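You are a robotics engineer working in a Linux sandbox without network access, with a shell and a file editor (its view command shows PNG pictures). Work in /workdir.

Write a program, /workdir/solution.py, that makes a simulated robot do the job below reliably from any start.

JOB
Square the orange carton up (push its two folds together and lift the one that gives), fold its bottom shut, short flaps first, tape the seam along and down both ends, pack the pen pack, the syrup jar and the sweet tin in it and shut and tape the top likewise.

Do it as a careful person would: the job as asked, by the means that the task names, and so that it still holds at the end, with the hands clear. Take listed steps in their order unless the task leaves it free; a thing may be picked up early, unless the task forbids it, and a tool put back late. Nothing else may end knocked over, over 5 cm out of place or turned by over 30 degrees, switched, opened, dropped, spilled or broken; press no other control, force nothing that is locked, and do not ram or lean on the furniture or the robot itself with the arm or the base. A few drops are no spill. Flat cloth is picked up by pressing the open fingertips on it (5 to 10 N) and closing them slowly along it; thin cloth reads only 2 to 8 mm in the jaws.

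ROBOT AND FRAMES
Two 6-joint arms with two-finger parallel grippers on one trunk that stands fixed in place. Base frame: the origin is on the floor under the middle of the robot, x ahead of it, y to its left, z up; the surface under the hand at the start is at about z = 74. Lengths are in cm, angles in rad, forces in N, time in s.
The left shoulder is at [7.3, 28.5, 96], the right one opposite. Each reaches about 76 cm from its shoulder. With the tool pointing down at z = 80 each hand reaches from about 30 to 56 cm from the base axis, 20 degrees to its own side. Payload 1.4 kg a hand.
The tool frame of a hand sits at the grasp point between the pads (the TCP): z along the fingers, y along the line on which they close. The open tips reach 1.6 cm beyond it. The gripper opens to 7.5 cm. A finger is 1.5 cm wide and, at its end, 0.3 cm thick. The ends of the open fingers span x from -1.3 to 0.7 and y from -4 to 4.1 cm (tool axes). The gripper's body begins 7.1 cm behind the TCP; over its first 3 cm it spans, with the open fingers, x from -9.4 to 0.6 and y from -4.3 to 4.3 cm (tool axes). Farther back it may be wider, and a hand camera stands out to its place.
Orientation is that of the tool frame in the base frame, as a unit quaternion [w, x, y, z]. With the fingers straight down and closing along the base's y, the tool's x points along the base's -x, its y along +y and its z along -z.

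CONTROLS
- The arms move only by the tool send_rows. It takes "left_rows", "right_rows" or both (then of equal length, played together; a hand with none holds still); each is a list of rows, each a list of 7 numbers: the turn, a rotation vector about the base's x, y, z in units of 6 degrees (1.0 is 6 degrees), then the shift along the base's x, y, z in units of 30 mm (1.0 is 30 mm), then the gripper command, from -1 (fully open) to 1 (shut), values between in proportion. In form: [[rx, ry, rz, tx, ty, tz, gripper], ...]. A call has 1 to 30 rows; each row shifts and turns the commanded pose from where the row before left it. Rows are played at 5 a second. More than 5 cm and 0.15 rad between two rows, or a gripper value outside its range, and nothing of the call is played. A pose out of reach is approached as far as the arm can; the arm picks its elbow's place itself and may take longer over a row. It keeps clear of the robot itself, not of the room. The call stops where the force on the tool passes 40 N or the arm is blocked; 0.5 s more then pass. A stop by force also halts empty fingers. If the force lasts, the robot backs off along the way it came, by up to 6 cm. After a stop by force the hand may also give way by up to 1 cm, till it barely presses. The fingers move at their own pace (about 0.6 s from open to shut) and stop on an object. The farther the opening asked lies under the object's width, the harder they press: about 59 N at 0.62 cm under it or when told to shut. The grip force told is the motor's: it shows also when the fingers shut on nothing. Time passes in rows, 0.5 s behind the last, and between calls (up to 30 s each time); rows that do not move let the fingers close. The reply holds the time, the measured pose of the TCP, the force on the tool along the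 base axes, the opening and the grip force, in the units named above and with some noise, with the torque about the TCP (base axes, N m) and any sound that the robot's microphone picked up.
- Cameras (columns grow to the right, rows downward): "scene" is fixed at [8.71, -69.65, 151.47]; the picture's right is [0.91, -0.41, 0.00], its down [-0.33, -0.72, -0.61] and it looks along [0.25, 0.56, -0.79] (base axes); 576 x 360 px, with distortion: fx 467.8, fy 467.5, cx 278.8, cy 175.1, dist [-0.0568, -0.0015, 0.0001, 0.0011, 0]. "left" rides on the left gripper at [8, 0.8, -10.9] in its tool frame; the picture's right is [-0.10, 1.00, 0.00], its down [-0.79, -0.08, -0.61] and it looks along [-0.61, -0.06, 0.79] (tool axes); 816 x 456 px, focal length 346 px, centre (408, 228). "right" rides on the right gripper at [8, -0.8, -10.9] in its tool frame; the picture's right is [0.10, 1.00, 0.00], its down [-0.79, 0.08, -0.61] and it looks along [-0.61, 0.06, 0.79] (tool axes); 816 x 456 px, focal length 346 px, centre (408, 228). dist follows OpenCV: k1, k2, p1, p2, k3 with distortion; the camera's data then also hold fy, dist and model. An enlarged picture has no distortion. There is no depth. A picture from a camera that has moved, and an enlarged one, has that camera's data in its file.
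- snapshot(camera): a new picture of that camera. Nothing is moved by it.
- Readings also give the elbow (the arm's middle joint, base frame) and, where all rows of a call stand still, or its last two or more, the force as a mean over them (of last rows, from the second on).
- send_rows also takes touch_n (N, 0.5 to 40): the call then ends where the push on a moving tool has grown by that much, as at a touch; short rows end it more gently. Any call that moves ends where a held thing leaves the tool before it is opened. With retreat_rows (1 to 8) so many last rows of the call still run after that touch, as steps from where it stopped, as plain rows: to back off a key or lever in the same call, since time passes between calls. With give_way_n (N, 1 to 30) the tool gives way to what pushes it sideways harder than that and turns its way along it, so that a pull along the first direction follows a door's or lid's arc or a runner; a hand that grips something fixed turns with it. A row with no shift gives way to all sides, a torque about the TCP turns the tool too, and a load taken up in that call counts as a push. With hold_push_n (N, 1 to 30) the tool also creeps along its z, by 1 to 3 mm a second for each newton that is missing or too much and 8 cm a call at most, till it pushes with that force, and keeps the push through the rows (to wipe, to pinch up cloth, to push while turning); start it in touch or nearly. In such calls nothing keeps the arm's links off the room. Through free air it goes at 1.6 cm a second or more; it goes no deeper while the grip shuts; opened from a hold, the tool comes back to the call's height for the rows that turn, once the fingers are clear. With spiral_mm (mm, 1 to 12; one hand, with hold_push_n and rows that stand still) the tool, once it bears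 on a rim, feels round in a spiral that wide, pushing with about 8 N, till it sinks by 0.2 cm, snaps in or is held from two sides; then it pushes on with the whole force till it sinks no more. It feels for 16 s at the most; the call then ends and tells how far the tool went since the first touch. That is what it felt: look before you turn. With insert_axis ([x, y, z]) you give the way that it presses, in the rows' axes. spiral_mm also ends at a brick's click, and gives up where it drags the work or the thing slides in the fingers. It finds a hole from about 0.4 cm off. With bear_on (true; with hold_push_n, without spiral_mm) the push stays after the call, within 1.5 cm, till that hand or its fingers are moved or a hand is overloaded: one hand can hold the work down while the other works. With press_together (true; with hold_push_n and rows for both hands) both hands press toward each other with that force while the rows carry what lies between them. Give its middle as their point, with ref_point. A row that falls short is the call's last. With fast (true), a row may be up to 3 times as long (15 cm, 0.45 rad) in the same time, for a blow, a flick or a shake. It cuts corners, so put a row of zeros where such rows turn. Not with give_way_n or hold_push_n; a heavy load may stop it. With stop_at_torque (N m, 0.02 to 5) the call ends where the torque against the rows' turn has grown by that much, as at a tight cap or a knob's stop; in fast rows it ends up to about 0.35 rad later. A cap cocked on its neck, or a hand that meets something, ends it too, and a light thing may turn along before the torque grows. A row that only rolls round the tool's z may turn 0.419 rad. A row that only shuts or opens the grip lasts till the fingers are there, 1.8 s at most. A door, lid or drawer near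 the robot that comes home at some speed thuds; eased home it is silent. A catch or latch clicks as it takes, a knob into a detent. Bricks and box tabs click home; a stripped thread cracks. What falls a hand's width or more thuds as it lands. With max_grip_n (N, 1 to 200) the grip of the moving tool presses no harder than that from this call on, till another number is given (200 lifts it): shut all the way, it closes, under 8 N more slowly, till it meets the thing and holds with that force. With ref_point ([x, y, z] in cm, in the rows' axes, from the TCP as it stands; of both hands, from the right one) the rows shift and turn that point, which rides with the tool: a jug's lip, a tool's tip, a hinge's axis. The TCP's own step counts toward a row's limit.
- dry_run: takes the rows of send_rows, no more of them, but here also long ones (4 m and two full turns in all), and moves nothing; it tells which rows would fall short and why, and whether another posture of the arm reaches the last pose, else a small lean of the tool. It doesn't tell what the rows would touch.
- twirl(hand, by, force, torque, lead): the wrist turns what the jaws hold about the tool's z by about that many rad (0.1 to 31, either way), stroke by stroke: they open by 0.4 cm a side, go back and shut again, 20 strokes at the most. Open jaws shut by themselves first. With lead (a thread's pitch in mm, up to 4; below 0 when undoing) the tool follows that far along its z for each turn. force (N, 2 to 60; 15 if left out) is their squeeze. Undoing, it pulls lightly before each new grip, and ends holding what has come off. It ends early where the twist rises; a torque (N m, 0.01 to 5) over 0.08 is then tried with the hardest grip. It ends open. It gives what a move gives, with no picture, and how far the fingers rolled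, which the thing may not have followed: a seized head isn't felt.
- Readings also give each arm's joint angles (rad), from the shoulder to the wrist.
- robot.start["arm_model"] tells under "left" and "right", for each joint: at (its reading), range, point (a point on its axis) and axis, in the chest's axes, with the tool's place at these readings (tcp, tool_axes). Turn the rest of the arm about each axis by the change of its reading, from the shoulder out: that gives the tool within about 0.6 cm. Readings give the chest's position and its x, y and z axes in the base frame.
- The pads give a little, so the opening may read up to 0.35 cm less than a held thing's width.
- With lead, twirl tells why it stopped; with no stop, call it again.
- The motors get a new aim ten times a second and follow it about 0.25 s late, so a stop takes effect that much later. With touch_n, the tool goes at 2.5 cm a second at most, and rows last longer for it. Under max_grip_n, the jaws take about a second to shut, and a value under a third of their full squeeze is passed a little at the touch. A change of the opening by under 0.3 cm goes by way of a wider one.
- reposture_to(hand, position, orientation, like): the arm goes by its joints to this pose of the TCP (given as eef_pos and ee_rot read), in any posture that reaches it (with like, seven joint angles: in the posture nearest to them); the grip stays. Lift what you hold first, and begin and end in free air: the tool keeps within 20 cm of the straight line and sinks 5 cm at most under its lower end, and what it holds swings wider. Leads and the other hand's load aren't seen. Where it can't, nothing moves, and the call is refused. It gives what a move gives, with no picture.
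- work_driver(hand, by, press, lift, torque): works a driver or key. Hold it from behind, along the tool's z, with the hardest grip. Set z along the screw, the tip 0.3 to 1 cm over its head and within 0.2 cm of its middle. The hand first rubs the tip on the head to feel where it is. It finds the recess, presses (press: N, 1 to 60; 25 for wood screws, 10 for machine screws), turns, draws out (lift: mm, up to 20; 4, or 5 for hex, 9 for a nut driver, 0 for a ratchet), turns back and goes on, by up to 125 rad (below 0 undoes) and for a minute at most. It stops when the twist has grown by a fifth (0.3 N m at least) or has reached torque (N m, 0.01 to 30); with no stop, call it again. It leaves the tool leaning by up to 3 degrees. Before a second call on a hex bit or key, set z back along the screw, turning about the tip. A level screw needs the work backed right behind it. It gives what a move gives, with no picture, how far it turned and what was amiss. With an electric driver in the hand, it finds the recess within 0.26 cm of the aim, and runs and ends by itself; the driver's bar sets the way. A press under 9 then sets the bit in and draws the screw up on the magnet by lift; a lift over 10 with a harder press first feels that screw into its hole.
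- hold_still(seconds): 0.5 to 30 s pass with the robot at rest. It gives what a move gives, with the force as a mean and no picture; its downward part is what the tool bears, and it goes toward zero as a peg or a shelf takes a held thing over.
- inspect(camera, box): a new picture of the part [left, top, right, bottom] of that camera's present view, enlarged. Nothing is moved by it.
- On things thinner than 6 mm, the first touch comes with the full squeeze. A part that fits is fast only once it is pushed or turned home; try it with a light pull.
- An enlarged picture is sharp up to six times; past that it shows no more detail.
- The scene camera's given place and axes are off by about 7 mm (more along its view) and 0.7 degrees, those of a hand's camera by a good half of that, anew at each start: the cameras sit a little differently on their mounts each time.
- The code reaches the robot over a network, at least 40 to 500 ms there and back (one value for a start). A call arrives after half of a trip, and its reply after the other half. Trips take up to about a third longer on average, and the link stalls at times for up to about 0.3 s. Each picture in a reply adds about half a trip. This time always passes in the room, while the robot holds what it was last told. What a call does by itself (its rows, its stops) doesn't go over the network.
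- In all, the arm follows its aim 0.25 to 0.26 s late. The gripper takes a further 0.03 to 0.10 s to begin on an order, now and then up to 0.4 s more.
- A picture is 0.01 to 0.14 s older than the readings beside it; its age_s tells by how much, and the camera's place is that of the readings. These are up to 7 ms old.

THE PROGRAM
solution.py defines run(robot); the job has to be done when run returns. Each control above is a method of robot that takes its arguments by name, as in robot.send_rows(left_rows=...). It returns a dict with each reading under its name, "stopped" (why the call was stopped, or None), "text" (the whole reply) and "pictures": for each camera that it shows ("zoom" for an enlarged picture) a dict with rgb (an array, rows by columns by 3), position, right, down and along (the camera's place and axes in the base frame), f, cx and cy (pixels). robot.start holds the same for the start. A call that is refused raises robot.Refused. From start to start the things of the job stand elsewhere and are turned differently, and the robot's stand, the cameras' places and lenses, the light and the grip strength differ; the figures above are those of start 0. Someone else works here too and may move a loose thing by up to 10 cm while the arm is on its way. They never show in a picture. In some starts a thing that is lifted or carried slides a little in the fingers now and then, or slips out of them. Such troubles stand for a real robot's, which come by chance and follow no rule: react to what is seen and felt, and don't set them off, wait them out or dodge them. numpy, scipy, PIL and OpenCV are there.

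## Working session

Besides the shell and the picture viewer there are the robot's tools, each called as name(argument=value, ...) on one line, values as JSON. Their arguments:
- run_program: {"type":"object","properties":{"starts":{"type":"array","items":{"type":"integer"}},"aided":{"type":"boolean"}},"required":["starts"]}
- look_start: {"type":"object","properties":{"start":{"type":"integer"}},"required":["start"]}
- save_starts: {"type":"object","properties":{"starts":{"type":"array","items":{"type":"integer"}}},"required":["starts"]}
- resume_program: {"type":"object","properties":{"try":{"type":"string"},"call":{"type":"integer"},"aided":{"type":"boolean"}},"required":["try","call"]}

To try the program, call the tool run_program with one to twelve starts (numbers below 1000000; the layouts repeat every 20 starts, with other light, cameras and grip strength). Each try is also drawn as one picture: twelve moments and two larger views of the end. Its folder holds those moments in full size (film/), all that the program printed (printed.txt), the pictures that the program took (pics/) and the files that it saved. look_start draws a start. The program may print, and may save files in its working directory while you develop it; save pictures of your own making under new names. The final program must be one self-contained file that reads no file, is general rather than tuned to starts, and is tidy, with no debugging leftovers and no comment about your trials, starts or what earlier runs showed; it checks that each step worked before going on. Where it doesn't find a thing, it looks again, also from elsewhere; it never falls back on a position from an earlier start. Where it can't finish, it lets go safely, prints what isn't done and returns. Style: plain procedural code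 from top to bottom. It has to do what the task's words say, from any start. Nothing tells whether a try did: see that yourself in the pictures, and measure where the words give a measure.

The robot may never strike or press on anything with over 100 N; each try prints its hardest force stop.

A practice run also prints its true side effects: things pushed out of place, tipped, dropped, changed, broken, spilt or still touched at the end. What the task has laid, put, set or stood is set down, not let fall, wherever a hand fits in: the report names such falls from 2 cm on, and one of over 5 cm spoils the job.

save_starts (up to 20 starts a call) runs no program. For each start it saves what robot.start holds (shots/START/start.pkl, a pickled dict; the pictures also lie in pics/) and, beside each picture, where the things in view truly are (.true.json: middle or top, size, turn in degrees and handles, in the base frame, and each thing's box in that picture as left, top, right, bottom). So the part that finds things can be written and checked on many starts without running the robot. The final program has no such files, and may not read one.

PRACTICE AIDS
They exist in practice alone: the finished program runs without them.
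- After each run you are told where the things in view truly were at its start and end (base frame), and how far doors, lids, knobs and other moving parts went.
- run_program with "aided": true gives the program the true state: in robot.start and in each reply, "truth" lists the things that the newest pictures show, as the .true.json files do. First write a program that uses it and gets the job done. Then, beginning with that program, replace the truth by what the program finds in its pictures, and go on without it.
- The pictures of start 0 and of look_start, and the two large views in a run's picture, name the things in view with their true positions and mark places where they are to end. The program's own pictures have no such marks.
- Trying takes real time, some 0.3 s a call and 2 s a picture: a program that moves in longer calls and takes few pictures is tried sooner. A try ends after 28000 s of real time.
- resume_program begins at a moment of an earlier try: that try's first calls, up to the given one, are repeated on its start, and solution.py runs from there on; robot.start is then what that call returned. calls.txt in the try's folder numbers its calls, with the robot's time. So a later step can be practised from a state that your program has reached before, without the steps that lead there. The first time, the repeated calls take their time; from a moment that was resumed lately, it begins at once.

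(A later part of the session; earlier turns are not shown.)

```bash
cd /workdir && wc src/*.py && cat mk && cat src/1_arm.py
```

```text
  417  2342 17300 src/1_arm.py
  335  2640 19795 src/2_see.py
  815  5070 38124 src/3_job.py
 1567 10052 75219 total
#!/usr/bin/env python3
# mk [run:mark ...]: experiment() from stdin -> solution.py
import sys,glob,pickle,base64,ast,os
res={}
for a in sys.argv[1:]:
    r,k=a.split(':');f=glob.glob('/workdir/runs/%s*/log.pkl'%r)[0]
    m=pickle.load(open(f,'rb'))['marks'][k]
    res[a]=base64.b64encode(m).decode();print(f.split('/')[-2],'resume at call',pickle.loads(m)['n'])
fs=sorted(glob.glob('/workdir/src/*.py'))+['/workdir/dev/harness.py']+['/workdir/dev/watch.py']
s=''.join(open(f).read() for f in fs)+'\nRESUME=%r\n'%res+sys.stdin.read()
ast.parse(s);open('/workdir/solution.py','w').write(s)
"""Erects a flat carton, tapes its bottom, packs three goods and tapes its top.

Lengths are in cm and forces in N; angles are in degrees, joint angles in rad. A pose is a pair (position, axes) of a TCP.
The arms are soft, so a push is made by commanding a pose as far beyond the contact as the joints will give.
"""
import itertools
import re
from contextlib import suppress

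import cv2
import numpy as np
from scipy.spatial.transform import Rotation

X, Y, Z = np.eye(3)
TABLE = 74.0
HANDS = ("left", "right")
SIDE = {"left": 1, "right": -1}

LOW = np.array([-2.58, -1.536, 0.035, -1.536, 0.035, -2.059])
HIGH = np.array([2.58, 2.059, 3.054, 1.536, 3.107, 2.059])
STIFFNESS = np.array([8000, 8000, 8000, 1000, 1000, 1000])
UPPER_ARM, FOREARM, CRANK = 26.4, np.hypot(24.5, 6.0), np.arctan2(6.0, 24.5)
WRIST_TO_TCP = np.array([4.4, 0, 16.63])
TIP, OPEN = 1.6, 7.5

# Both hands and the tape gun reach every side of a carton that stands here with its seam at this heading.
WORK_PLACE, WORK_SEAM = np.array([40.5, 1.0, 0.0]), -26.0
FLAT_PLACE = np.array([38.0, -10.0, 0.0])
# Half length, half width and height of the room that the carton takes in each posture.
BULK = {"flat": (13, 18, 1.3), "tube": (13, 9, 21.5), "inverted": (11, 8, 26.2), "on end": (10, 8, 21.5), "upright": (11, 8, 19)}
# Height of the hinges of the upper long flaps.
RIM = {"inverted": 92.65, "upright": 85.45}
# Each wall's heading from the seam, its distance from the middle and the height of its flap's hinge over the rim.
WALLS = {"far": (0, 10.6, -0.35), "near": (180, 10.6, -0.35), "left": (90, 7.8, 0), "right": (-90, 7.8, 0)}
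# Length, width and height.
GOODS = {"pen pack": (13.0, 4.5, 2.2), "syrup jar": (4.8, 4.8, 3.8), "sweet tin": (5.2, 5.2, 2.8)}
# The gun's frame lies where its handle is gripped: x towards the nose, z up when it lies on the table.
GUN, GUN_LEVEL, GUN_WEIGHT = "tape gun", 76.9, 4.3
GUN_ROLL, GUN_ROLLER, GUN_MASS = np.array([9.1, 2.85, 0]), np.array([19.9, -3.0, 0]), np.array([8.0, 1.7, 0])
NO_BALLS = np.zeros((0, 4))

state = {}
carton = {}
things = {}
# How far each arm's joints and its shoulder truly are from where the readings put them.
joint_errors = dict.fromkeys(HANDS, np.zeros(6))
shoulder_errors = dict.fromkeys(HANDS, np.zeros(3))


class Trouble(Exception):
    """A step did not work, and may be tried again."""


class Defeat(Exception):
    """The job cannot be finished."""


# ---------------------------------------------------------------- geometry

def vec(*values):
    return np.array(values, float)


def unit(v):
    return v / np.linalg.norm(v)


def sin(degrees):
    return np.sin(np.radians(degrees))


def cos(degrees):
    return np.cos(np.radians(degrees))


def heading(degrees):
    return vec(cos(degrees), sin(degrees), 0)


def bearing(v):
    return np.degrees(np.arctan2(v[1], v[0]))


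def wrap(degrees, period=360):
    return (degrees + period / 2) % period - period / 2


def spin(axis, angle):
    """The turn by an angle in rad about a unit axis."""
    x, y, z = axis
    cross = np.array([[0, -z, y], [z, 0, -x], [-y, x, 0]])
    return np.eye(3) + np.sin(angle) * cross + (1 - np.cos(angle)) * cross @ cross


def turn(axis, degrees):
    return spin(axis, np.radians(degrees))


def rotvec(axes):
    return Rotation.from_matrix(axes).as_rotvec()


def rotmat(v):
    return Rotation.from_rotvec(v).as_matrix()


def down(yaw):
    """Tool axes with the fingers down and the camera on the side away from the heading yaw."""
    return turn(Z, yaw) @ np.diag([-1.0, 1.0, -1.0])


def slant(way, lean, yaw):
    """The axes down(yaw), leant so that the fingers point towards the heading way."""
    return turn(heading(way + 90), -lean) @ down(yaw)


def tip_at(point, axes):
    return point - axes[:, 2] * TIP, axes


def shifted(pose, shift):
    return pose[0] + shift, pose[1]


# ---------------------------------------------------------------- the arms

def other(hand):
    return HANDS[hand == "left"]


def shoulder(hand):
    return vec(6, 30 * SIDE[hand], 96) + shoulder_errors[hand]


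def chain(hand, readings):
    """The elbow, the end of the forearm and the pose at these joint angles."""
    q = readings + joint_errors[hand]
    swivel = spin(Z, q[0])
    elbow = shoulder(hand) + swivel @ (2 * X + spin(Y, q[1])[:, 2] * UPPER_ARM)
    forearm = elbow + swivel @ spin(Y, q[1] + q[2] - CRANK)[:, 2] * FOREARM
    wrist = swivel @ spin(Y, q[1] + q[2] + q[3])
    axes = wrist @ spin(X, q[4] - np.pi / 2) @ spin(Z, q[5])
    return elbow, forearm, (forearm + wrist[:, 2] * 7.4 + axes @ WRIST_TO_TCP, axes)


def pose_of(hand, q):
    return chain(hand, q)[2]


def joints_for(hand, pose):
    wrist = pose[0] - pose[1] @ WRIST_TO_TCP - shoulder(hand)
    swivel = np.arctan2(wrist[1], wrist[0])
    axes = spin(Z, -swivel) @ pose[1]
    pitch = (np.arctan2(axes[0, 2], axes[2, 2]) + 1) % (2 * np.pi) - 1
    out, up = np.hypot(*wrist[:2]) - 2 - 7.4 * np.sin(pitch), wrist[2] - 7.4 * np.cos(pitch)
    stretch = (out ** 2 + up ** 2 - UPPER_ARM ** 2 - FOREARM ** 2) / (2 * UPPER_ARM * FOREARM)
    bend = np.arccos(np.clip(stretch, -1, 1))
    lift = np.arctan2(out, up) - np.arctan2(FOREARM * np.sin(bend), UPPER_ARM + FOREARM * np.cos(bend))
    return vec(swivel, lift, bend + CRANK - np.sqrt(2 * max(stretch - 1, 0)), pitch - lift - bend - CRANK,
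               np.arccos(np.clip(axes[1, 2], -1, 1)), np.arctan2(axes[1, 0], axes[1, 1])) - joint_errors[hand]


def leeway(hand, pose):
    """How far (rad) the arm is from a joint's end or from full stretch; below 0 the pose is out of reach."""
    q = joints_for(hand, pose)
    return min((q - LOW).min(), (HIGH - q).min(), q[2] - CRANK - 0.15)


def bent(hand, pose, change):
    """What becomes of a pose if the joint angles change by so much."""
    q = joints_for(hand, pose)
    (position, axes), (moved, turned) = pose_of(hand, q), pose_of(hand, q + change)
    return pose[0] + moved - position, turned @ axes.T @ pose[1]


def as_read(hand, pose):
    return shifted(bent(hand, pose, -joint_errors[hand]), -shoulder_errors[hand])


def as_true(hand, pose):
    return bent(hand, shifted(pose, shoulder_errors[hand]), joint_errors[hand])


def calibrate(hand, twist):
    """Puts a twist (degrees, tool axes) by which the hand is seen to be off down to the joints of its wrist.

    The readings are right about the place of a hand that points straight down in front of its shoulder.
    """
    q, commanded = joints_for(hand, measured(hand)), as_read(hand, state["pose"][hand])
    home = vec(45, 30 * SIDE[hand], 85), down(0)
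    hinges = spin(Z, -q[5]) @ np.column_stack([spin(X, np.pi / 2 - q[4]) @ Y, X, Z])
    joint_errors[hand] = np.clip(joint_errors[hand] + np.r_[0, 0, 0, np.linalg.solve(hinges, np.radians(twist))], -0.14, 0.14)
    shoulder_errors[hand] = shoulder_errors[hand] + home[0] - as_true(hand, home)[0]
    state["pose"][hand] = as_true(hand, commanded)


def eased(hand, pose):
    """The pose, with the fingers pitched outwards a little if that is what it takes to reach it."""
    hinge = spin(Z, joints_for(hand, pose)[0]) @ Y
    trials = ((pose[0], turn(hinge, -pitch) @ pose[1]) for pitch in range(13))
    return next((trial for trial in trials if leeway(hand, trial) > 0.03), pose)


def loaded(hand, pose, *loads):
    """The pose to command so that the soft arm stands at pose while it exerts these (force, point) loads."""
    q = joints_for(hand, pose)
    position, axes = pose_of(hand, q)
    torque = np.zeros(6)
    for joint, nudge in enumerate(np.eye(6) * 1e-4):
        moved, turned = pose_of(hand, q + nudge)
        for force, point in loads:
            torque[joint] += force @ (moved - position + (turned - axes) @ axes.T @ (point - pose[0])) * 1e4
    return bent(hand, pose, np.clip(q + torque / STIFFNESS, LOW, HIGH) - q)


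def pushing(hand, point, axes, force):
    """A step that holds the fingertips at a point while they push with a force."""
    return {hand: loaded(hand, tip_at(point, axes), (force, point))}


def hand_balls(pose, gap):
    """Balls (x, y, z, radius) that cover the fingers, the gripper, its camera and the wrist."""
    balls = [(8, 0, -10.9, 2.2), (4, 0, -12, 1.2), (-4.4, 0, -11, 4), (-4.4, 0, -17, 5)]
    for side in (-1, 1):
        balls += [(0, side * (gap / 2 + 0.2), 1, 0.6), (-0.5, side * (gap / 2 + 0.5), -1.5, 1.1), (-1.5, side * (gap / 2 + 0.8), -4.5, 2),
                  (-0.7, side * 3, -8.4, 1.8), (-8.1, side * 3, -8.4, 1.8)]
    return placed(np.array(balls), pose)


def placed(balls, pose):
    return np.c_[pose[0] + balls[:, :3] @ pose[1].T, balls[:, 3]]


def arm_balls(hand, q):
    elbow, forearm, pose = chain(hand, q)
    links = [(*(elbow + (forearm - elbow) * k / 3), 5.5) for k in range(4)]
    return np.vstack([hand_balls(pose, state["gap"][hand]), placed(state["load"][hand], pose), links])


def ball_gaps(balls, others):
    return (np.linalg.norm(balls[:, None, :3] - others[None, :, :3], axis=2) - others[None, :, 3]).min(axis=1, initial=99) - balls[:, 3]


def box_gaps(balls, centre, half, axes=np.eye(3)):
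    beyond = np.abs((balls[:, :3] - centre) @ axes) - half
    return np.linalg.norm(np.maximum(beyond, 0), axis=1) + np.minimum(beyond.max(axis=1), 0) - balls[:, 3]


def carton_gaps(balls):
    return box_gaps(balls, carton["centre"] + Z * TABLE, BULK[carton["posture"]], turn(Z, carton["seam"]))


def clearances(balls, others):
    """How far each ball is from what lies on the table, the robot's plate and mast, the back of the table, the carton and other balls."""
    return np.array([balls[:, 2] - balls[:, 3] - TABLE - 4,
                     box_gaps(balls, vec(0, 0, 90), vec(15, 45, 2)),
                     box_gaps(balls, vec(-10, 0, 120), vec(8, 10, 40)),
                     box_gaps(balls, vec(66, -25, 86), vec(2, 38, 17), turn(Y, 36)),
                     carton_gaps(balls),
                     ball_gaps(balls, others) - 1])


# ---------------------------------------------------------------- moving

def call(control, **arguments):
    try:
        reply = getattr(state["robot"], control)(**arguments)
    except state["robot"].Refused as refusal:
        raise Trouble(f"{control} was refused: {refusal}")
    if "left_eef_pos" in reply:
        state["reply"] = reply
    state["heard"] += str(reply.get("heard", ""))
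    return reply


def reading(hand):
    return vec(*state["reply"][hand + "_eef_pos"]), Rotation.from_quat(np.roll(state["reply"][hand + "_ee_rot"], -1)).as_matrix()


def measured(hand):
    return as_true(hand, reading(hand))


def fingertip(hand):
    position, axes = measured(hand)
    return position + axes[:, 2] * TIP


def opening(hand):
    return state["reply"][hand + "_finger_gap"]


def between(a, b, share):
    return a[0] + (b[0] - a[0]) * share, rotmat(rotvec(b[1] @ a[1].T) * share) @ a[1]


def apart(a, b):
    """The distance and the angle (rad) between two poses."""
    return vec(np.linalg.norm(b[0] - a[0]), np.linalg.norm(rotvec(b[1] @ a[1].T)))


def play(paths, **options):
    """Sends one call of rows, each a (pose, gap), and keeps track of the commanded poses."""
    rows, before = {}, dict(state["pose"])
    for hand, path in paths.items():
        poses = [as_read(hand, before[hand])] + [as_read(hand, pose) for pose, _ in path]
        rows[hand + "_rows"] = [np.r_[rotvec(b[1] @ a[1].T) / np.radians(6), (b[0] - a[0]) / 3, 1 - 2 * gap / OPEN].tolist()
                                for a, b, (_, gap) in zip(poses, poses[1:], path)]
    reply = call("send_rows", **rows, **options)
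    for hand, path in paths.items():
        state["pose"][hand], state["gap"][hand] = path[-1]
    short = [text for key, text in reply.items() if "out of reach" in key]
    if reply["stopped"] or short:
        for hand in paths:
            state["pose"][hand] = measured(hand)
            state["adrift"].add(hand)
        if not reply["stopped"]:
            row, lack = int(re.search(r"\d+", short[0]).group()), max(map(float, re.findall(r"([\d.]+) cm", short[0])), default=0)
            for hand, path in paths.items():
                start, end = path[row - 2][0] if row > 1 else before[hand], path[row - 1][0]
                halted = any(key.startswith(hand) and "out of reach" in key for key in reply)
                state["pose"][hand] = between(end, start, halted * min(lack / (apart(start, end)[0] + 0.01), 1))
        raise Trouble(reply["stopped"] or short[0])


def move(*steps, gaps=None, pace=2.0, **options):
    """Moves along straight lines through steps, each a dict of poses by hand, at pace cm a row.

    gaps gives by hand the opening of the fingers, or a list of openings, one for each step.
    """
    last = dict(state["pose"])
    paths = {hand: [] for hand in HANDS if any(hand in step for step in steps)}
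    openings = {hand: np.broadcast_to((gaps or {}).get(hand, state["gap"][hand]), len(steps)) for hand in paths}
    for k, wanted in enumerate(steps):
        step = {hand: eased(hand, pose) for hand, pose in wanted.items()}
        count = int(max((apart(last[hand], pose) / (pace, min(0.05 * pace, 0.14))).max() for hand, pose in step.items())) + 1
        for hand, path in paths.items():
            path += [(between(last[hand], step.get(hand, last[hand]), (i + 1) / count), openings[hand][k]) for i in range(count)]
        last.update(step)
    for hand, path in paths.items():
        if min(leeway(hand, pose) for pose, _ in path) < min(leeway(hand, state["pose"][hand]), 0) - 0.03:
            raise Trouble(f"the {hand} hand cannot reach that far")
    for first in range(0, max(len(path) for path in paths.values()), 30):
        play({hand: path[first:first + 30] for hand, path in paths.items()}, **options)


def set_fingers(hand, gap, squeeze=200):
    call("send_rows", **{hand + "_rows": [[0] * 6 + [1 - 2 * gap / OPEN]] * 2}, max_grip_n=squeeze)
    state["gap"][hand] = gap


def joint_path(hand, *corners):
    """Joint angles along straight lines through the corners, a row apart; a loaded hand goes slower."""
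    path, row = [], vec(4.4, 0.13) * (0.75 if len(state["load"][hand]) else 1)
    for a, b in zip(corners, corners[1:]):
        poses = [pose_of(hand, q) for q in np.linspace(a, b, 5)]
        count = 4 * max((apart(*pair) / row).max() for pair in zip(poses, poses[1:]))
        path += list(np.linspace(a, b, int(count) + 2)[1:])
    return path


def plan(hand, joints, goal):
    """A path of joint angles that keeps clear of things: straight if it can be, else by way of the best of many detours."""
    start = joints[hand]
    others = np.vstack([arm_balls(other(hand), joints[other(hand)]), [(*shoulder(h), 3) for h in HANDS]])
    ends = [clearances(arm_balls(hand, q), others) for q in (start, goal)]

    def intrusion(path):
        total = 0
        for q in path:
            wanted = np.minimum(4, np.minimum(ends[0] + 6 * np.abs(q - start).max(), ends[1] + 6 * np.abs(q - goal).max()))
            total += ((wanted - clearances(arm_balls(hand, q), others)).max(axis=1, initial=0) ** 2).sum()
            total += 50 * (np.abs(joints_for(hand, pose_of(hand, q)) - q).max() > 0.01)
        return total

    random = np.random.default_rng(0)
    via, best = (start + goal) / 2, joint_path(hand, start, goal)
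    least = intrusion(best)
    for _ in range(150):
        if least < 1:
            break
        trial = np.clip(via + random.normal(size=6) * random.uniform(0.05, 0.45), LOW + vec(0.1, 0.3, 0.5, 0.1, 0.1, 0.1), HIGH - 0.1)
        path = joint_path(hand, start, trial, goal)
        depth = intrusion(path)
        if depth + 0.2 * len(path) < least + 0.2 * len(best):
            via, best, least = trial, path, depth
    return best


def travel(step, gaps=None):
    """Takes the hands through free air to their poses: together if they keep clear of each other, else in turn."""
    paths, joints = {}, {hand: joints_for(hand, state["pose"][hand]) for hand in HANDS}
    for hand, wanted in step.items():
        pose = eased(hand, wanted)
        if leeway(hand, pose) < -0.02:
            raise Trouble(f"the {hand} hand cannot reach that far")
        paths[hand] = plan(hand, joints, joints_for(hand, pose))
        joints[hand] = paths[hand][-1]
    rows = [{hand: path[min(k, len(path) - 1)] for hand, path in paths.items()} for k in range(max(map(len, paths.values())))]
    if len(paths) == 2:
        room = [ball_gaps(*[arm_balls(hand, q) for hand, q in row.items()]).min() for row in rows]
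        if min(room) < min(8, room[0], room[-1]):
            rows = [{hand: q} for hand, path in paths.items() for q in path]
    move(*[{hand: pose_of(hand, q) for hand, q in row.items()} for row in rows], gaps=gaps, pace=4.8)


def settle(step):
    """Travels with open hands to poses away from the work; after a stop, this also puts the commanded poses right."""
    pending = {hand: pose for hand, pose in step.items() if apart(state["pose"][hand], pose).max() > 0.01 or state["gap"][hand] < OPEN}
    if pending:
        travel(pending, gaps=dict.fromkeys(pending, OPEN))
    for hand in state["adrift"] & set(step):
        position, axes = as_read(hand, state["pose"][hand])
        call("reposture_to", hand=hand, position=position.tolist(), orientation=np.roll(Rotation.from_matrix(axes).as_quat(), 1).tolist())
        state["adrift"].remove(hand)
```

```bash
cd /workdir && cat dev/harness.py dev/watch.py; ls; ls runs 2>/dev/null | tail -12
```

```text
# ================================================================ development harness
import time, base64, pickle, builtins, traceback
np.set_printoptions(precision=1, suppress=True, linewidth=200)
DEV = {'n': 0, 'truth': {}, 'seen': set(), 'log': [], 'looks': [], 'marks': {}}
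def print(*a):
    open('log.txt', 'a').write('%d ' % DEV['n'] + ' '.join(str(np.round(x, 2)) if isinstance(x, float) else str(x) for x in a) + '\n')
def _note(r):
    if r.get('truth'):
        DEV['seen'] = set()
        for t in r['truth']:
            n = t['name'].replace('orange carton ', '').replace('red ', ''); DEV['truth'][n] = t; DEV['seen'].add(n)
_call = call
def call(control, **a):
    DEV['n'] += 1
    r = _call(control, **a); _note(r)
    DEV['log'].append({'n': DEV['n'], 'control': control, 'by': [f.name for f in traceback.extract_stack()[-7:-1]], **{k: v for k, v in r.items() if k not in ('pictures', 'text')}})
    odd = {k: v for k, v in r.items() if v and not k.startswith(('left_', 'right_', 'time', 'chest', 'text', 'pictures', 'truth', 'stops so', 'left joints', 'right joints')) and not (k == 'heard' and set(v.split(', ')) <= {'rip'})}
    if odd: print('  !', DEV['log'][-1]['by'][-4:], str(odd)[:230])
    return r
def truth_carton():
    T = DEV['truth']; p = carton['posture']; a = vec(*T['orange carton']['centre']); yaw = T['orange carton']['yaw']; out = {}
    P = lambda n: vec(*T[n]['centre'])
    if p == 'flat':
        return {'centre': (a + heading(yaw) * 7.5) * (1, 1, 0), 'seam': wrap(yaw + 90), **({'wall': T['left wall']['now'], 'tilt': T['orange carton'].get('tilt', 0), 'base': str(P('right wall'))} if DEV.get('film') else {})}
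    c = (a + P('back wall')) / 2 if {'orange carton', 'back wall'} <= DEV['fresh'] else (P('left wall') + P('right wall')) / 2
    if p in ('tube', 'on end'):
        seam = wrap(yaw + 90, 180)
        if p == 'on end': c = c - heading(seam) * 3.5
    else:
        seam = wrap(yaw, 180); k = ' bottom flap' if p == 'inverted' else ' top flap'
        out = {w: T[n + k]['now'] for w, n in zip(('left', 'right', 'far', 'near'), ('front', 'back') + (('left', 'right') if p == 'inverted' else ('right', 'left')))}
    return {'centre': c * (1, 1, 0), 'seam': seam, 'shear': (T['back wall']['now'] - 90) * (-1 if p in ('tube', 'upright') else 1), **out}
def show(c): return f"{c.get('posture', '')[:3]} {c['centre'][:2]} " + ' '.join(f"{k[:2]}{round(float(c[k]))}" for k in ('seam', 'shear', 'wall', 'tilt', *WALLS) if k in c and round(float(c[k])))
def mark(name):
    DEV['marks'][name] = pickle.dumps({'state': {k: v for k, v in state.items() if k not in ('robot', 'reply')}, 'carton': carton, 'things': things, 'cal': (joint_errors, shoulder_errors), 'n': DEV['n'], 'truth': DEV['truth'],
        'reply': {k: v for k, v in state['reply'].items() if k.startswith(('left_', 'right_'))}})
    print('==', name, '%ds' % state['reply'].get('time_s', 0), time.strftime('%T'))
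def run(robot):
    try:
        if RESUME:
            D = {k: pickle.loads(base64.b64decode(v)) for k, v in RESUME.items()}; DEV['key'] = min(D, key=lambda k: sum(np.abs(vec(*D[k]['reply'][h + q]) - robot.start[h + q]).sum() for h in HANDS for q in ('_eef_pos', '_ee_rot')) if 'left_eef_pos' in robot.start else 0); d = D[DEV['key']]; print('resumed', DEV['key'], list(robot.start)[:4]); state.update(d['state'], robot=robot, reply=d['reply']); carton.update(d['carton']); things.update(d['things']); joint_errors.update(d['cal'][0]); shoulder_errors.update(d['cal'][1]); DEV.update(n=d['n'], truth=d['truth'])
        else:
            _note(robot.start); begin(robot); state['scene'] = {k: v for k, v in robot.start['pictures']['scene'].items() if k != 'rgb'}
        experiment()
    except Exception as e:
        print('EXC', repr(e), [f'{f.name}:{f.lineno}' for f in traceback.extract_tb(e.__traceback__)][1:])
    finally:
        pickle.dump({k: DEV[k] for k in ('log', 'looks', 'marks')}, open('log.pkl', 'wb'))
_move = move
def peek(tag='', size=42, cam=None):
    c = state['scene']; p = carton['centre'] + Z * 88; q = np.array([c['right'], c['down'], c['along']]) @ (p - c['position']); u, v = q[:2] / q[2] * c['f'] + [c['cx'], c['cy']]; w = min(180, size * c['f'] / q[2] / 2)
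    u = np.clip(u, w * 1.6, 576 - w * 1.6); v = np.clip(v, w, 360 - w)
    call('inspect', camera='scene', box=[int(u - w * 1.6), int(v - w), int(u + w * 1.6), int(v + w)]); DEV['fresh'] = DEV['seen']
    print(tag, show(truth_carton()), *[f"{h[0]} {(fingertip(h) - spot(0, 0, RIM.get(carton['posture'], 74))) @ turn(Z, carton['seam'])} F{vec(*state['reply'][h + '_ft_force']) @ turn(Z, carton['seam'])}" for h in HANDS])
    if cam: call('snapshot', camera=cam)
def move(*steps, gaps=None, **k):
    if not DEV.get('film') or traceback.extract_stack()[-2].name == 'travel': return _move(*steps, gaps=gaps, **k)
    for i, s in enumerate(steps):
        _move(s, gaps={h: np.broadcast_to(g, len(steps))[i] for h, g in (gaps or {}).items()}, **k); peek(cam=DEV.get('cam'))
_back_off = back_off
def back_off():
    try: peek('trouble', 55)
    except Exception: pass
    _back_off()
def steps(a=0, b=99):
    for k, (what, f) in list(enumerate(STAGES))[a:b + 1]:
        mark(str(k)); f()
    mark('end')
_look, _mc, _mt = look, match_carton, match_thing
def look(hand):
    v = _look(hand); DEV['fresh'] = DEV['seen'] | DEV.get('last', set()); DEV['last'] = DEV['seen']
    pic = {**{k: v[k] for k in ('position', 'right', 'down', 'along', 'f', 'cx', 'cy')}, 'rgb': cv2.imencode('.png', v['rgb'])[1]}
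    DEV['looks'].append(dict(kind=traceback.extract_stack()[-2].name, n=DEV['n'], pic=pic, carton=dict(carton), things=dict(things), truth=dict(DEV['truth']), seen=set(DEV['seen']), cal=(dict(joint_errors), dict(shoulder_errors)), pose={h: reading(h) for h in HANDS}, gap={h: opening(h) for h in HANDS}, hand=hand))
    return v
def match_carton(views, postures):
    ok = _mc(views, postures); s = ''
    if DEV['truth']:
        try:
            t = truth_carton(); DEV['looks'][-1]['true'] = {**carton, **t}
            s = f"E{((carton['centre'] - t['centre']) @ turn(Z, t['seam']))[:2]} {carton['seam'] - t['seam']:.0f} {carton['shear'] - t.get('shear', carton['shear']):.0f}" + ''.join(f" {w[0]}{t[w]:.0f}" for w in ('near', 'far') if t.get(w, 0) > 5 and t['left'] < 20)
        except KeyError: pass
    if state['sightings'] == 4: print('cal', *[np.degrees(joint_errors[h][3:]) for h in HANDS])
    print(show(carton) if ok else 'NO CARTON', DEV['share'], s); return ok
def match_thing(view, name, least):
    ok = _mt(view, name, least); s = ''; DEV['looks'][-1]['name'] = name
    if ok and name in DEV['truth']:
        t = DEV['truth'][name]; c = vec(*t['centre'][:2], 0) + turn(Z, t['yaw']) @ vec(-5.5, -2, 0) * (name == GUN); s = f"E{np.linalg.norm(things[name][0] - c):.1f}"
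    print(name[-3:] if name != 'pen pack' else 'pen', *(['%.0f,%.0f' % tuple(things[name][0][:2]) + (',%.0f' % things[name][1]) * (MODELS[name][2] > 10)] if ok else ['NOT']), DEV['share'][1:], s); return ok
dev
lg
mk
pics
py
runs
sheet
shots
solution.py
src
start0
v
082_start44
082_start46
083_start21
083_start25
083_start44
083_start46
083_start51
083_start52
083_start55
083_start56
083_start57
083_start58
```

```bash
cd /workdir && cat src/2_see.py
```

```text
# ---------------------------------------------------------------- matching models to pictures

# The robot's own open fingers in the left camera's picture.
FINGERS = np.array([(135, 370), (312, 175), (325, 175), (338, 215), (338, 345), (505, 345), (484, 185), (500, 160), (545, 205), (655, 295),
                    (715, 370), (715, 456), (135, 456)])
# Middle and half width of the hue, and the least saturation.
COLOURS = {"orange": (26, 14, 0.48), "red": (358, 11, 0.3), "green": (115, 35, 0.25)}
# How far a hand may be turned about its TCP (degrees) and shifted from where it is read, in the tool's axes.
HAND_ERROR = vec(2.5, 2.5, 2.5, 0.7, 0.7, 0.7)


def ramp(value, low, high):
    return np.clip((value - low) / (high - low), 0, 1)


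def colour_maps(rgb):
    """How well each pixel has each colour, from 0 to 1, and its hue and saturation."""
    hue, saturation, value = cv2.split(cv2.cvtColor(cv2.GaussianBlur(np.float32(rgb), (0, 0), 0.8), cv2.COLOR_RGB2HSV))
    maps = {colour: ramp(np.abs(wrap(hue - middle)), width + 4, width - 2) * ramp(saturation, pale - 0.12, pale + 0.12)
            for colour, (middle, width, pale) in COLOURS.items()}
    dark = ramp(value / (cv2.morphologyEx(value, cv2.MORPH_CLOSE, np.ones((161, 161))) + 1), 0.62, 0.35) * ramp(saturation, 0.55, 0.4)
    return {**maps, "hue": hue, "saturation": saturation, "black": cv2.morphologyEx(dark, cv2.MORPH_CLOSE, np.ones((11, 11)))}


def remounted(view):
    """The true place of a hand's camera on its mount, from where the open fingertips stay dark in all its pictures."""
    position, axes = view["pose"]
    tips, seen = position + np.array([(0.6, -3.9, TIP), (0.6, 3.9, TIP)]) @ axes.T, []
    expected = project(view, tips)
    for left, top in np.int32(expected) - 28:
        patch = state["brightest"][view["hand"]][top:top + 56, left:left + 56]
        rows, columns = np.nonzero(patch < np.percentile(patch, (5, 50)).mean())
        seen.append((left + columns[:15].mean(), top + rows[0]) if len(rows) else (0, 0))
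    slopes = np.array([(project(view, tips + way) - expected).ravel() for way in axes.T * 0.1]).T * 10
    shift, misfit = np.linalg.lstsq(slopes, (seen - expected).ravel(), rcond=None)[:2]
    return view["mount"] - shift * (np.linalg.norm(shift) < 1.3 and misfit[0] < 6)


def make_view(hand, picture, read, gap):
    hidden = cv2.fillPoly(np.zeros(picture["rgb"].shape[:2], np.uint8), [FINGERS], 1)
    hidden = cv2.dilate(hidden, np.ones((17, 17 + int(35 * abs(OPEN - gap)))))[:, ::SIDE[hand]]
    if gap > OPEN - 0.06:
        state["brightest"][hand] = np.maximum(state["brightest"][hand], picture["rgb"].max(axis=2))
    view = {**picture, **colour_maps(picture["rgb"]), "hand": hand, "pose": as_true(hand, read), "free": hidden == 0, "error": np.zeros(6),
            "mount": (picture["position"] - read[0]) @ read[1], "frame": read[1].T @ np.column_stack([picture[key] for key in ("right", "down", "along")])}
    return {**view, "mount": remounted(view)}


def look(hand):
    picture = call("snapshot", camera=hand)["pictures"][hand]
    return make_view(hand, picture, reading(hand), opening(hand))


def project(view, points, error=None):
    """The pixels of points, allowing for the error of the hand that carries the camera."""
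    position, axes = view["pose"]
    error = view["error"] if error is None else error
    local = (((points - position) @ axes - error[3:]) @ rotmat(np.radians(error[:3])) - view["mount"]) @ view["frame"]
    return local[..., :2] / np.maximum(local[..., 2:], 1) * view["f"] + (view["cx"], view["cy"])


def sample(image, pixels):
    return cv2.remap(np.float32(image), np.float32(pixels), None, cv2.INTER_LINEAR)


def slab(middle, *edges):
    """The corners of a box with these three edges."""
    return middle + np.array(list(itertools.product((-0.5, 0.5), repeat=3))) @ np.array(edges)


def drum(middle, radius, bottom, top):
    return np.array([middle + heading(way) * radius + Z * z for way in range(0, 360, 20) for z in (bottom, top)])


def silhouette(size, parts):
    mask = np.zeros(size, np.uint8)
    for corners in parts:
        cv2.fillConvexPoly(mask, cv2.convexHull(np.int32(corners * 16)), 1, shift=4)
    return mask


def edge_misses(view, colour, corners, starts, reach):
    """Points on the outline of a projected model, as weights of its corners; their normals; and how far out the colour ends at each."""
    weights, normals = [np.zeros(len(corners))], [X[:2]]
    for first, last in zip(starts, starts[1:]):
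        hull = first + cv2.convexHull(np.float32(corners[first:last]), returnPoints=False)[:, 0]
        for a, b in zip(hull, np.roll(hull, -1)):
            side = corners[b] - corners[a]
            count = min(int(np.linalg.norm(side) / 6 + 0.6), 60)
            for share in (np.arange(count) + 0.5) / max(count, 1):
                weights.append(np.bincount([a, b], [1 - share, share], len(corners)))
                normals.append(unit(vec(side[1], -side[0])))
    weights, normals, offsets = np.array(weights), np.array(normals), np.arange(-reach - 4, reach + 5)
    lines = (weights @ corners)[:, None] + normals[:, None] * offsets[None, :, None]
    inside = cv2.morphologyEx(silhouette(view["free"].shape, np.split(corners, starts[1:-1])), cv2.MORPH_CLOSE, np.ones((5, 5)))
    free = cv2.erode(np.uint8(sample(view["free"], lines) > 0.99), np.ones((1, 7)))
    keep = (sample(inside, lines)[:, reach + 6] < 0.5) & (free[:, reach + 4] > 0)
    steps = cv2.filter2D(sample(view[colour], lines), -1, np.float32([[1, 1, 2, 2, 0, -2, -2, -1, -1]]) / 6) * free
    best = offsets[np.argmax(steps * (1 - 0.5 * np.abs(offsets) / reach), axis=1)]
    near = np.maximum(steps, 0) ** 3 * (np.abs(offsets - best[:, None]) <= 2)
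    misses = np.where(near.max(axis=1) > 0.25 ** 3, near @ offsets / (near.sum(axis=1) + 1e-9) + 0.8, 999)
    return weights[keep], normals[keep], misses[keep]


def fit(views, colour, shape, guess, spread, slack=1.0):
    """Lays the outline of a model on the edges of its colour, changing its values and the errors of the hands by no more than it must.

    The values are x, y, yaw and the arguments of shape, which gives the model's parts.
    Returns a score for comparing fits, the share of the visible outline that matches, the values and the errors.
    """
    def corners(values):
        return np.vstack(shape(*values[3:])) @ turn(Z, values[2]).T + vec(*values[:2], TABLE)

    size, starts = len(guess), np.cumsum([0] + [len(part) for part in shape(*guess[3:])])
    prior = np.concatenate([guess] + [view["error"] for view in views])
    values, spreads = prior, np.concatenate([spread] + [HAND_ERROR * slack] * len(views))
    for reach in (40, 40, 25, 25, 15, 10, 6, 4):
        nudged = [values, *(values + np.eye(len(values)) * 0.01)]
        points = [corners(v[:size]) for v in nudged[:size + 1]]
        points += points[:1] * (len(values) - size)
        rows, wanted, hits = [np.diag(1 / spreads)], [(prior - values) / spreads], []
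        for k, view in enumerate(views):
            drawn = np.array([project(view, p, v[size + 6 * k:][:6]) for v, p in zip(nudged, points)])
            weights, normals, misses = edge_misses(view, colour, drawn[0], starts, reach)
            trust = (misses < 999) / (1 + (misses * 2.5 / reach) ** 2) / (1.5 + reach / 5)
            rows.append(np.einsum("psk,sk,s->sp", weights @ (drawn[1:] - drawn[0]) * 100, normals, trust))
            wanted.append(misses * trust)
            hits.extend(np.abs(misses) < 2.5)
            view["drawn"] = weights @ drawn[0], misses
        values = values + np.linalg.lstsq(np.vstack(rows), np.concatenate(wanted), rcond=None)[0]
    share = sum(hits) / (len(hits) + 3)
    return share * sum(hits) ** 0.4, share, values[:size], values[size:].reshape(-1, 6)


def likely_places(views, colour, parts, yaws):
    """The few (x, y, yaw) at which a plan of the table, drawn from the views, looks most like the plan of the parts."""
    x, y = np.meshgrid(np.arange(8, 76, 0.5), np.arange(-90, 50, 0.5))
    grid = np.dstack([x, y, np.full_like(x, TABLE + np.mean([part[:, 2].mean() for part in parts]))])
    shown, lacking = (np.max([sample(np.abs(level - view[colour]) * view["free"], project(view, grid)) for view in views], axis=0) for level in (0, 1))
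    shown, likeness = shown * (1 - lacking), []
    for yaw in yaws:
        plan = silhouette((101, 101), [(part @ turn(Z, yaw).T)[:, :2] * 2 + 50 for part in parts])
        ring = cv2.dilate(plan, np.ones((11, 11))) - cv2.dilate(plan, np.ones((5, 5)))
        likeness.append(cv2.filter2D(shown - lacking / 2, -1, plan / plan.sum(), borderType=cv2.BORDER_CONSTANT)
                        + cv2.filter2D(lacking / 2 - shown, -1, ring / ring.sum(), borderType=cv2.BORDER_CONSTANT))
    likeness, places = np.array(likeness), []
    for _ in range(3):
        k, *cell = np.unravel_index(likeness.argmax(), likeness.shape)
        places.append(vec(*grid[tuple(cell)][:2], yaws[k]))
        likeness[np.ix_(np.abs(wrap(np.array(yaws) - yaws[k])) < 30)] -= 9 * (np.hypot(x - places[-1][0], y - places[-1][1]) < 6)
    return places


# ---------------------------------------------------------------- finding things

def looking(target, way, dip, distance):
    """The pose in which the hand's camera sees the target between the open fingers, looking towards the heading way and down by dip."""
    axes = slant(way, 62 - dip, way)
    return target - (heading(way) * cos(dip) - Z * sin(dip)) * distance - axes @ vec(8, 0, -10.9), axes


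# The two cameras see the work place from either side, and the right one its far end; the survey poses overlook the whole table.
WATCH = {"left": looking(WORK_PLACE + Z * 84, -55, 36, 47), "right": looking(WORK_PLACE + Z * 85.5, 50, 37, 46)}
FAR_WATCH = {"right": looking(vec(48, -3, 82), 100, 20, 28)}
SURVEYS = [{"left": looking(vec(46, 2, TABLE), -40, 47, 54), "right": looking(vec(44, -32, TABLE), 25, 44, 50)},
           {"left": looking(vec(42, 8, TABLE), 10, 55, 42), "right": looking(vec(42, -70, TABLE), -40, 47, 54)},
           {"left": looking(vec(34, 8, TABLE), 20, 55, 42), "right": looking(vec(38, -58, TABLE), -10, 55, 42)},
           {"left": looking(vec(28, 4, TABLE), -70, 55, 40), "right": looking(vec(28, -58, TABLE), -70, 55, 40)}]
# For each loose thing: its colour, its parts of that colour, and the turn after which it looks the same again.
MODELS = {"pen pack": ("black", [slab(Z * 1.1, X * 13, Y * 4.5, Z * 2.2)], 180),
          "syrup jar": ("red", [drum(0, 2.4, 2.5, 3.8)], 10),
          "sweet tin": ("green", [drum(0, 2.6, 0, 2.8)], 10),
          GUN: ("red", [slab(vec(-3, 0, 2.9), X * 13, Y * 2.1, Z * 2.7), drum(GUN_ROLL, 3.7, 5.4, 5.5)], 360)}


def carton_parts(posture, shear, flaps):
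    """The carton's panels, from its middle on the table and with its seam along x."""
    if posture == "flat":
        return [slab(Z * 0.4, X * 26.2, Y * 35.9 - Z * 0.2, Z * 0.7)]
    standing = posture in RIM
    long, short = (X * 10.68, heading(90 - shear) * 7.68) if standing else (turn(X, shear) @ Z * 10.68, Y * 7.68)
    axis, parts = Z if standing else -X, []
    middle = {"inverted": Z * 13.1, "upright": Z * 5.9, "tube": (long + 0.2) * Z, "on end": vec(3.5, 0, 10.9)}[posture]
    for wall, reach, span in (("far", long, short), ("near", -long, short), ("left", short, long), ("right", -short, long)):
        out = unit(reach - unit(span) * (reach @ unit(span)))
        half = 5.55 + WALLS[wall][2]
        parts.append(slab(middle + reach / 2 + out * 0.09, span * 2 - unit(span) * 0.36, axis * half * 2, reach + out * 0.18))
        for end, angle in ((1, flaps[wall] * standing), (-1, 90 * (posture in ("on end", "upright")))):
            way = axis * end * cos(angle) - out * sin(angle)
            parts.append(slab(middle + reach + axis * end * half + way * 3.78, span * 2 - unit(span) * 0.7, way * 7.55, np.cross(way, unit(span)) * 0.35))
    return parts


def spot(along, across, height):
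    """A point given from the middle of the carton: along its seam, to the left of it, and over the floor."""
    return carton["centre"] + turn(Z, carton["seam"]) @ vec(along, across, height)


def carton_shape(posture):
    return lambda shear, left, right: carton_parts(posture, shear, {**carton, "left": left, "right": right})


def carton_values():
    return vec(*carton["centre"][:2], carton["seam"], carton["shear"], *[45 * max(round(carton[hand] / 45), 0) for hand in HANDS])


def best_fit(views, colour, shape, guesses, spread, slack=1.0):
    return max((fit(views, colour, shape, guess, spread, slack) for guess in guesses), key=lambda match: match[0], default=(0, 0, None, None))


def match_carton(views, postures):
    """Notes the carton's posture, place and form, and the hands' errors, if its outline is found in the views."""
    matches = {}
    for posture in postures:
        known, shape = carton_values(), carton_shape(posture)
        places = likely_places(views, "orange", shape(0, *known[4:]), range(-80, 50, 10))
        guesses = [known] + [np.r_[place, shear, known[4:]] for place, shear in ((places[0], 12), (places[0], -5), (places[1], 0))]
        matches[posture] = best_fit(views, "orange", shape, guesses, vec(5, 5, 15, 10, 20, 20))
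    posture = max(matches, key=lambda posture: matches[posture][0])
    _, share, (x, y, seam, shear, left, right), errors = matches[posture]
    DEV["share"] = " ".join(f"{p[:2]}{m[1]:.2f}" for p, m in matches.items())
    if share >= 0.65:
        carton.update(posture=posture, centre=vec(x, y, 0), seam=seam, shear=shear, left=left, right=right)
        state["sightings"] = 1 if posture == "flat" else state["sightings"] + 1
        for view, error in zip(views, errors):
            view["error"] = error
            calibrate(view["hand"], error[:3] * (share > 0.8) * 1.3 / (state["sightings"] + 0.3))
    return share >= 0.65


def locate_carton(*postures):
    """Finds the carton with both cameras and returns their views; if postures are given, it may be in any of them."""
    for poses in ([SURVEYS[0], WATCH] if carton["posture"] == "flat" else [WATCH, SURVEYS[0]]) * 2:
        settle(poses)
        views = [look(hand) for hand in HANDS]
        if match_carton(views, postures or [carton["posture"]]):
            return views
    raise Defeat("the carton is not to be seen in a posture that can be worked on")


def aligned(view):
    """The view, with its hand's error put right by the carton if enough of that shows."""
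    score, share, _, errors = fit([view], "orange", carton_shape(carton["posture"]), carton_values(), np.full(6, 0.01))
    return {**view, "error": errors[0]} if share > 0.65 and score > 3.5 else view


def sighted(hand, along):
    """Where a hand that is close by sees the middle of the carton's rim at a station: how far along and across from where it is noted.

    The hand's own error drops out of this. The view is returned too.
    """
    view, rim = look(hand), RIM[carton["posture"]]
    _, share, (x, y, seam, *_), (error,) = fit([view], "orange", carton_shape(carton["posture"]), carton_values(), vec(1.5, 1.5, 4, 4, 6, 6), 0.5)
    position, axes = view["pose"]
    seen = vec(x, y, rim) + heading(seam) * along - position - axes @ error[3:]
    offset = (position + seen @ rotmat(axes @ np.radians(error[:3])) - spot(along, 0, rim)) @ turn(Z, carton["seam"])
    print("sight", hand[0], share, offset)
    if share < 0.5:
        return 0, 0, view
    return *offset[:2], {**view, "error": np.r_[error[:3], axes[2] * (axes[2] @ error[3:])]}


def flap_edge(view, end):
    """How far to the left of its noted place a hand sees the fluted edge of the standing long flap on its own side, near one end."""
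    shifts = np.arange(-4, 4, 0.05)
    stations = [(along * end, 7.1) for along in np.arange(3, 9.5, 0.05)]
    brightness = np.log(carton_samples(view, "rgb", stations, 7.8 * SIDE[view["hand"]] + shifts)[..., 0] + 20)
    ripple = np.convolve(np.median(np.abs(brightness[6:] - brightness[:-6]), axis=0), np.ones(7) / 7, "same")
    print("edge", shifts[ripple.argmax()], ripple.max())
    return shifts[ripple.argmax()] * (ripple.max() > 0.2)


def plausible(view, name, x, y, yaw):
    """Whether a thing could lie here: within the hand's reach and, if it is the gun, with its roll of tape showing."""
    roll = sample(view["orange"], project(view, drum(vec(x, y, TABLE) + turn(Z, yaw) @ GUN_ROLL, 4.6, 2, 4.5)[None]))
    return np.hypot(*(shoulder(view["hand"])[:2] - (x, y))) < 76 and (name != GUN or roll.mean() > 0.2)


def match_thing(view, name, least):
    """Notes where a thing lies, if at least this share of its outline is found in the view."""
    colour, parts, period = MODELS[name]
    guesses = [vec(*things[name][0][:2], things[name][1])] if name in things else []
    guesses += [place for place in likely_places([view], colour, parts, range(0, period, 10)) if plausible(view, name, *place)]
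    _, share, values, _ = best_fit([view], colour, lambda: parts, guesses, vec(3, 3, 15), 0.4)
    DEV["share"] = f"{share:.2f}"
    if share >= least:
        things[name] = vec(*values[:2], 0), wrap(values[2], period)
    return share >= least


def look_closely(hand, name):
    return match_thing(look(hand), name, 0.5)


def find(*names):
    """Looks for loose things from one place after another: the right hand for the gun, the left hand for the goods."""
    missing = {name: HANDS[name == GUN] for name in names}
    for least, poses in itertools.product((0.75, 0.6), SURVEYS):
        settle({hand: poses[hand] for hand in missing.values()})
        views = {hand: aligned(look(hand)) for hand in HANDS if hand in missing.values()}
        missing = {name: hand for name, hand in missing.items() if not match_thing(views[hand], name, least)}
        if not missing:
            return
    raise Defeat(f"the {' and the '.join(missing)} cannot be found")


def carton_samples(view, key, stations, acrosses):
    """One of a view's maps at stations (along the seam, over the shut top), a row for each, and at these distances to the left of the seam."""
    top = RIM[carton["posture"]] + 0.45
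    return sample(view[key], project(view, np.array([[spot(along, across, top + rise) for across in acrosses] for along, rise in stations])))


def roller_seen(view):
    """Where the gun's roller hangs behind the far wall: to the left of the seam, and over the top. Its tape is yellower than the card."""
    rises, acrosses = np.arange(-2, 7, 0.1), np.arange(-8, 8, 0.1)
    hue, orange = (carton_samples(view, key, [(12, rise) for rise in rises], acrosses) for key in ("hue", "orange"))
    tape = (np.abs(hue - np.median(view["hue"][view["orange"] > 0.9]) - 5.5) < 3) * orange * (rises > -0.5)[:, None]
    pattern = np.full((29, 65), -0.5)
    pattern[6:, 8:-8] = 1
    likeness = cv2.filter2D(cv2.morphologyEx(tape, cv2.MORPH_CLOSE, np.ones((9, 1))), -1, pattern / (pattern > 0).sum(), borderType=cv2.BORDER_CONSTANT)
    row, column = np.unravel_index(likeness.argmax(), likeness.shape)
    DEV["share"] = likeness.max()
    if likeness.max() < 0.25:
        raise Trouble("the gun's roller is not to be seen over the seam")
    return vec(acrosses[column], rises[row] - 0.3)


def tape_shows(view, stations):
    """Whether the seam is yellower or, where the tape shines, paler than the card beside it, at each station."""
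    yellower, richer = (np.median(carton_samples(view, key, stations, np.linspace(-1.5, 1.5, 7)), axis=1)
                        - np.median(carton_samples(view, key, stations, (-5.5, -5, -4.5, -4, 4, 4.5, 5, 5.5)), axis=1) for key in ("hue", "saturation"))
    DEV.setdefault("yellower", []).append("".join(str(int(np.clip(round(v), 0, 9))) for v in np.maximum(yellower, 0) - 15 * richer))
    return np.maximum(yellower, 0) - 15 * richer > 2.5
```

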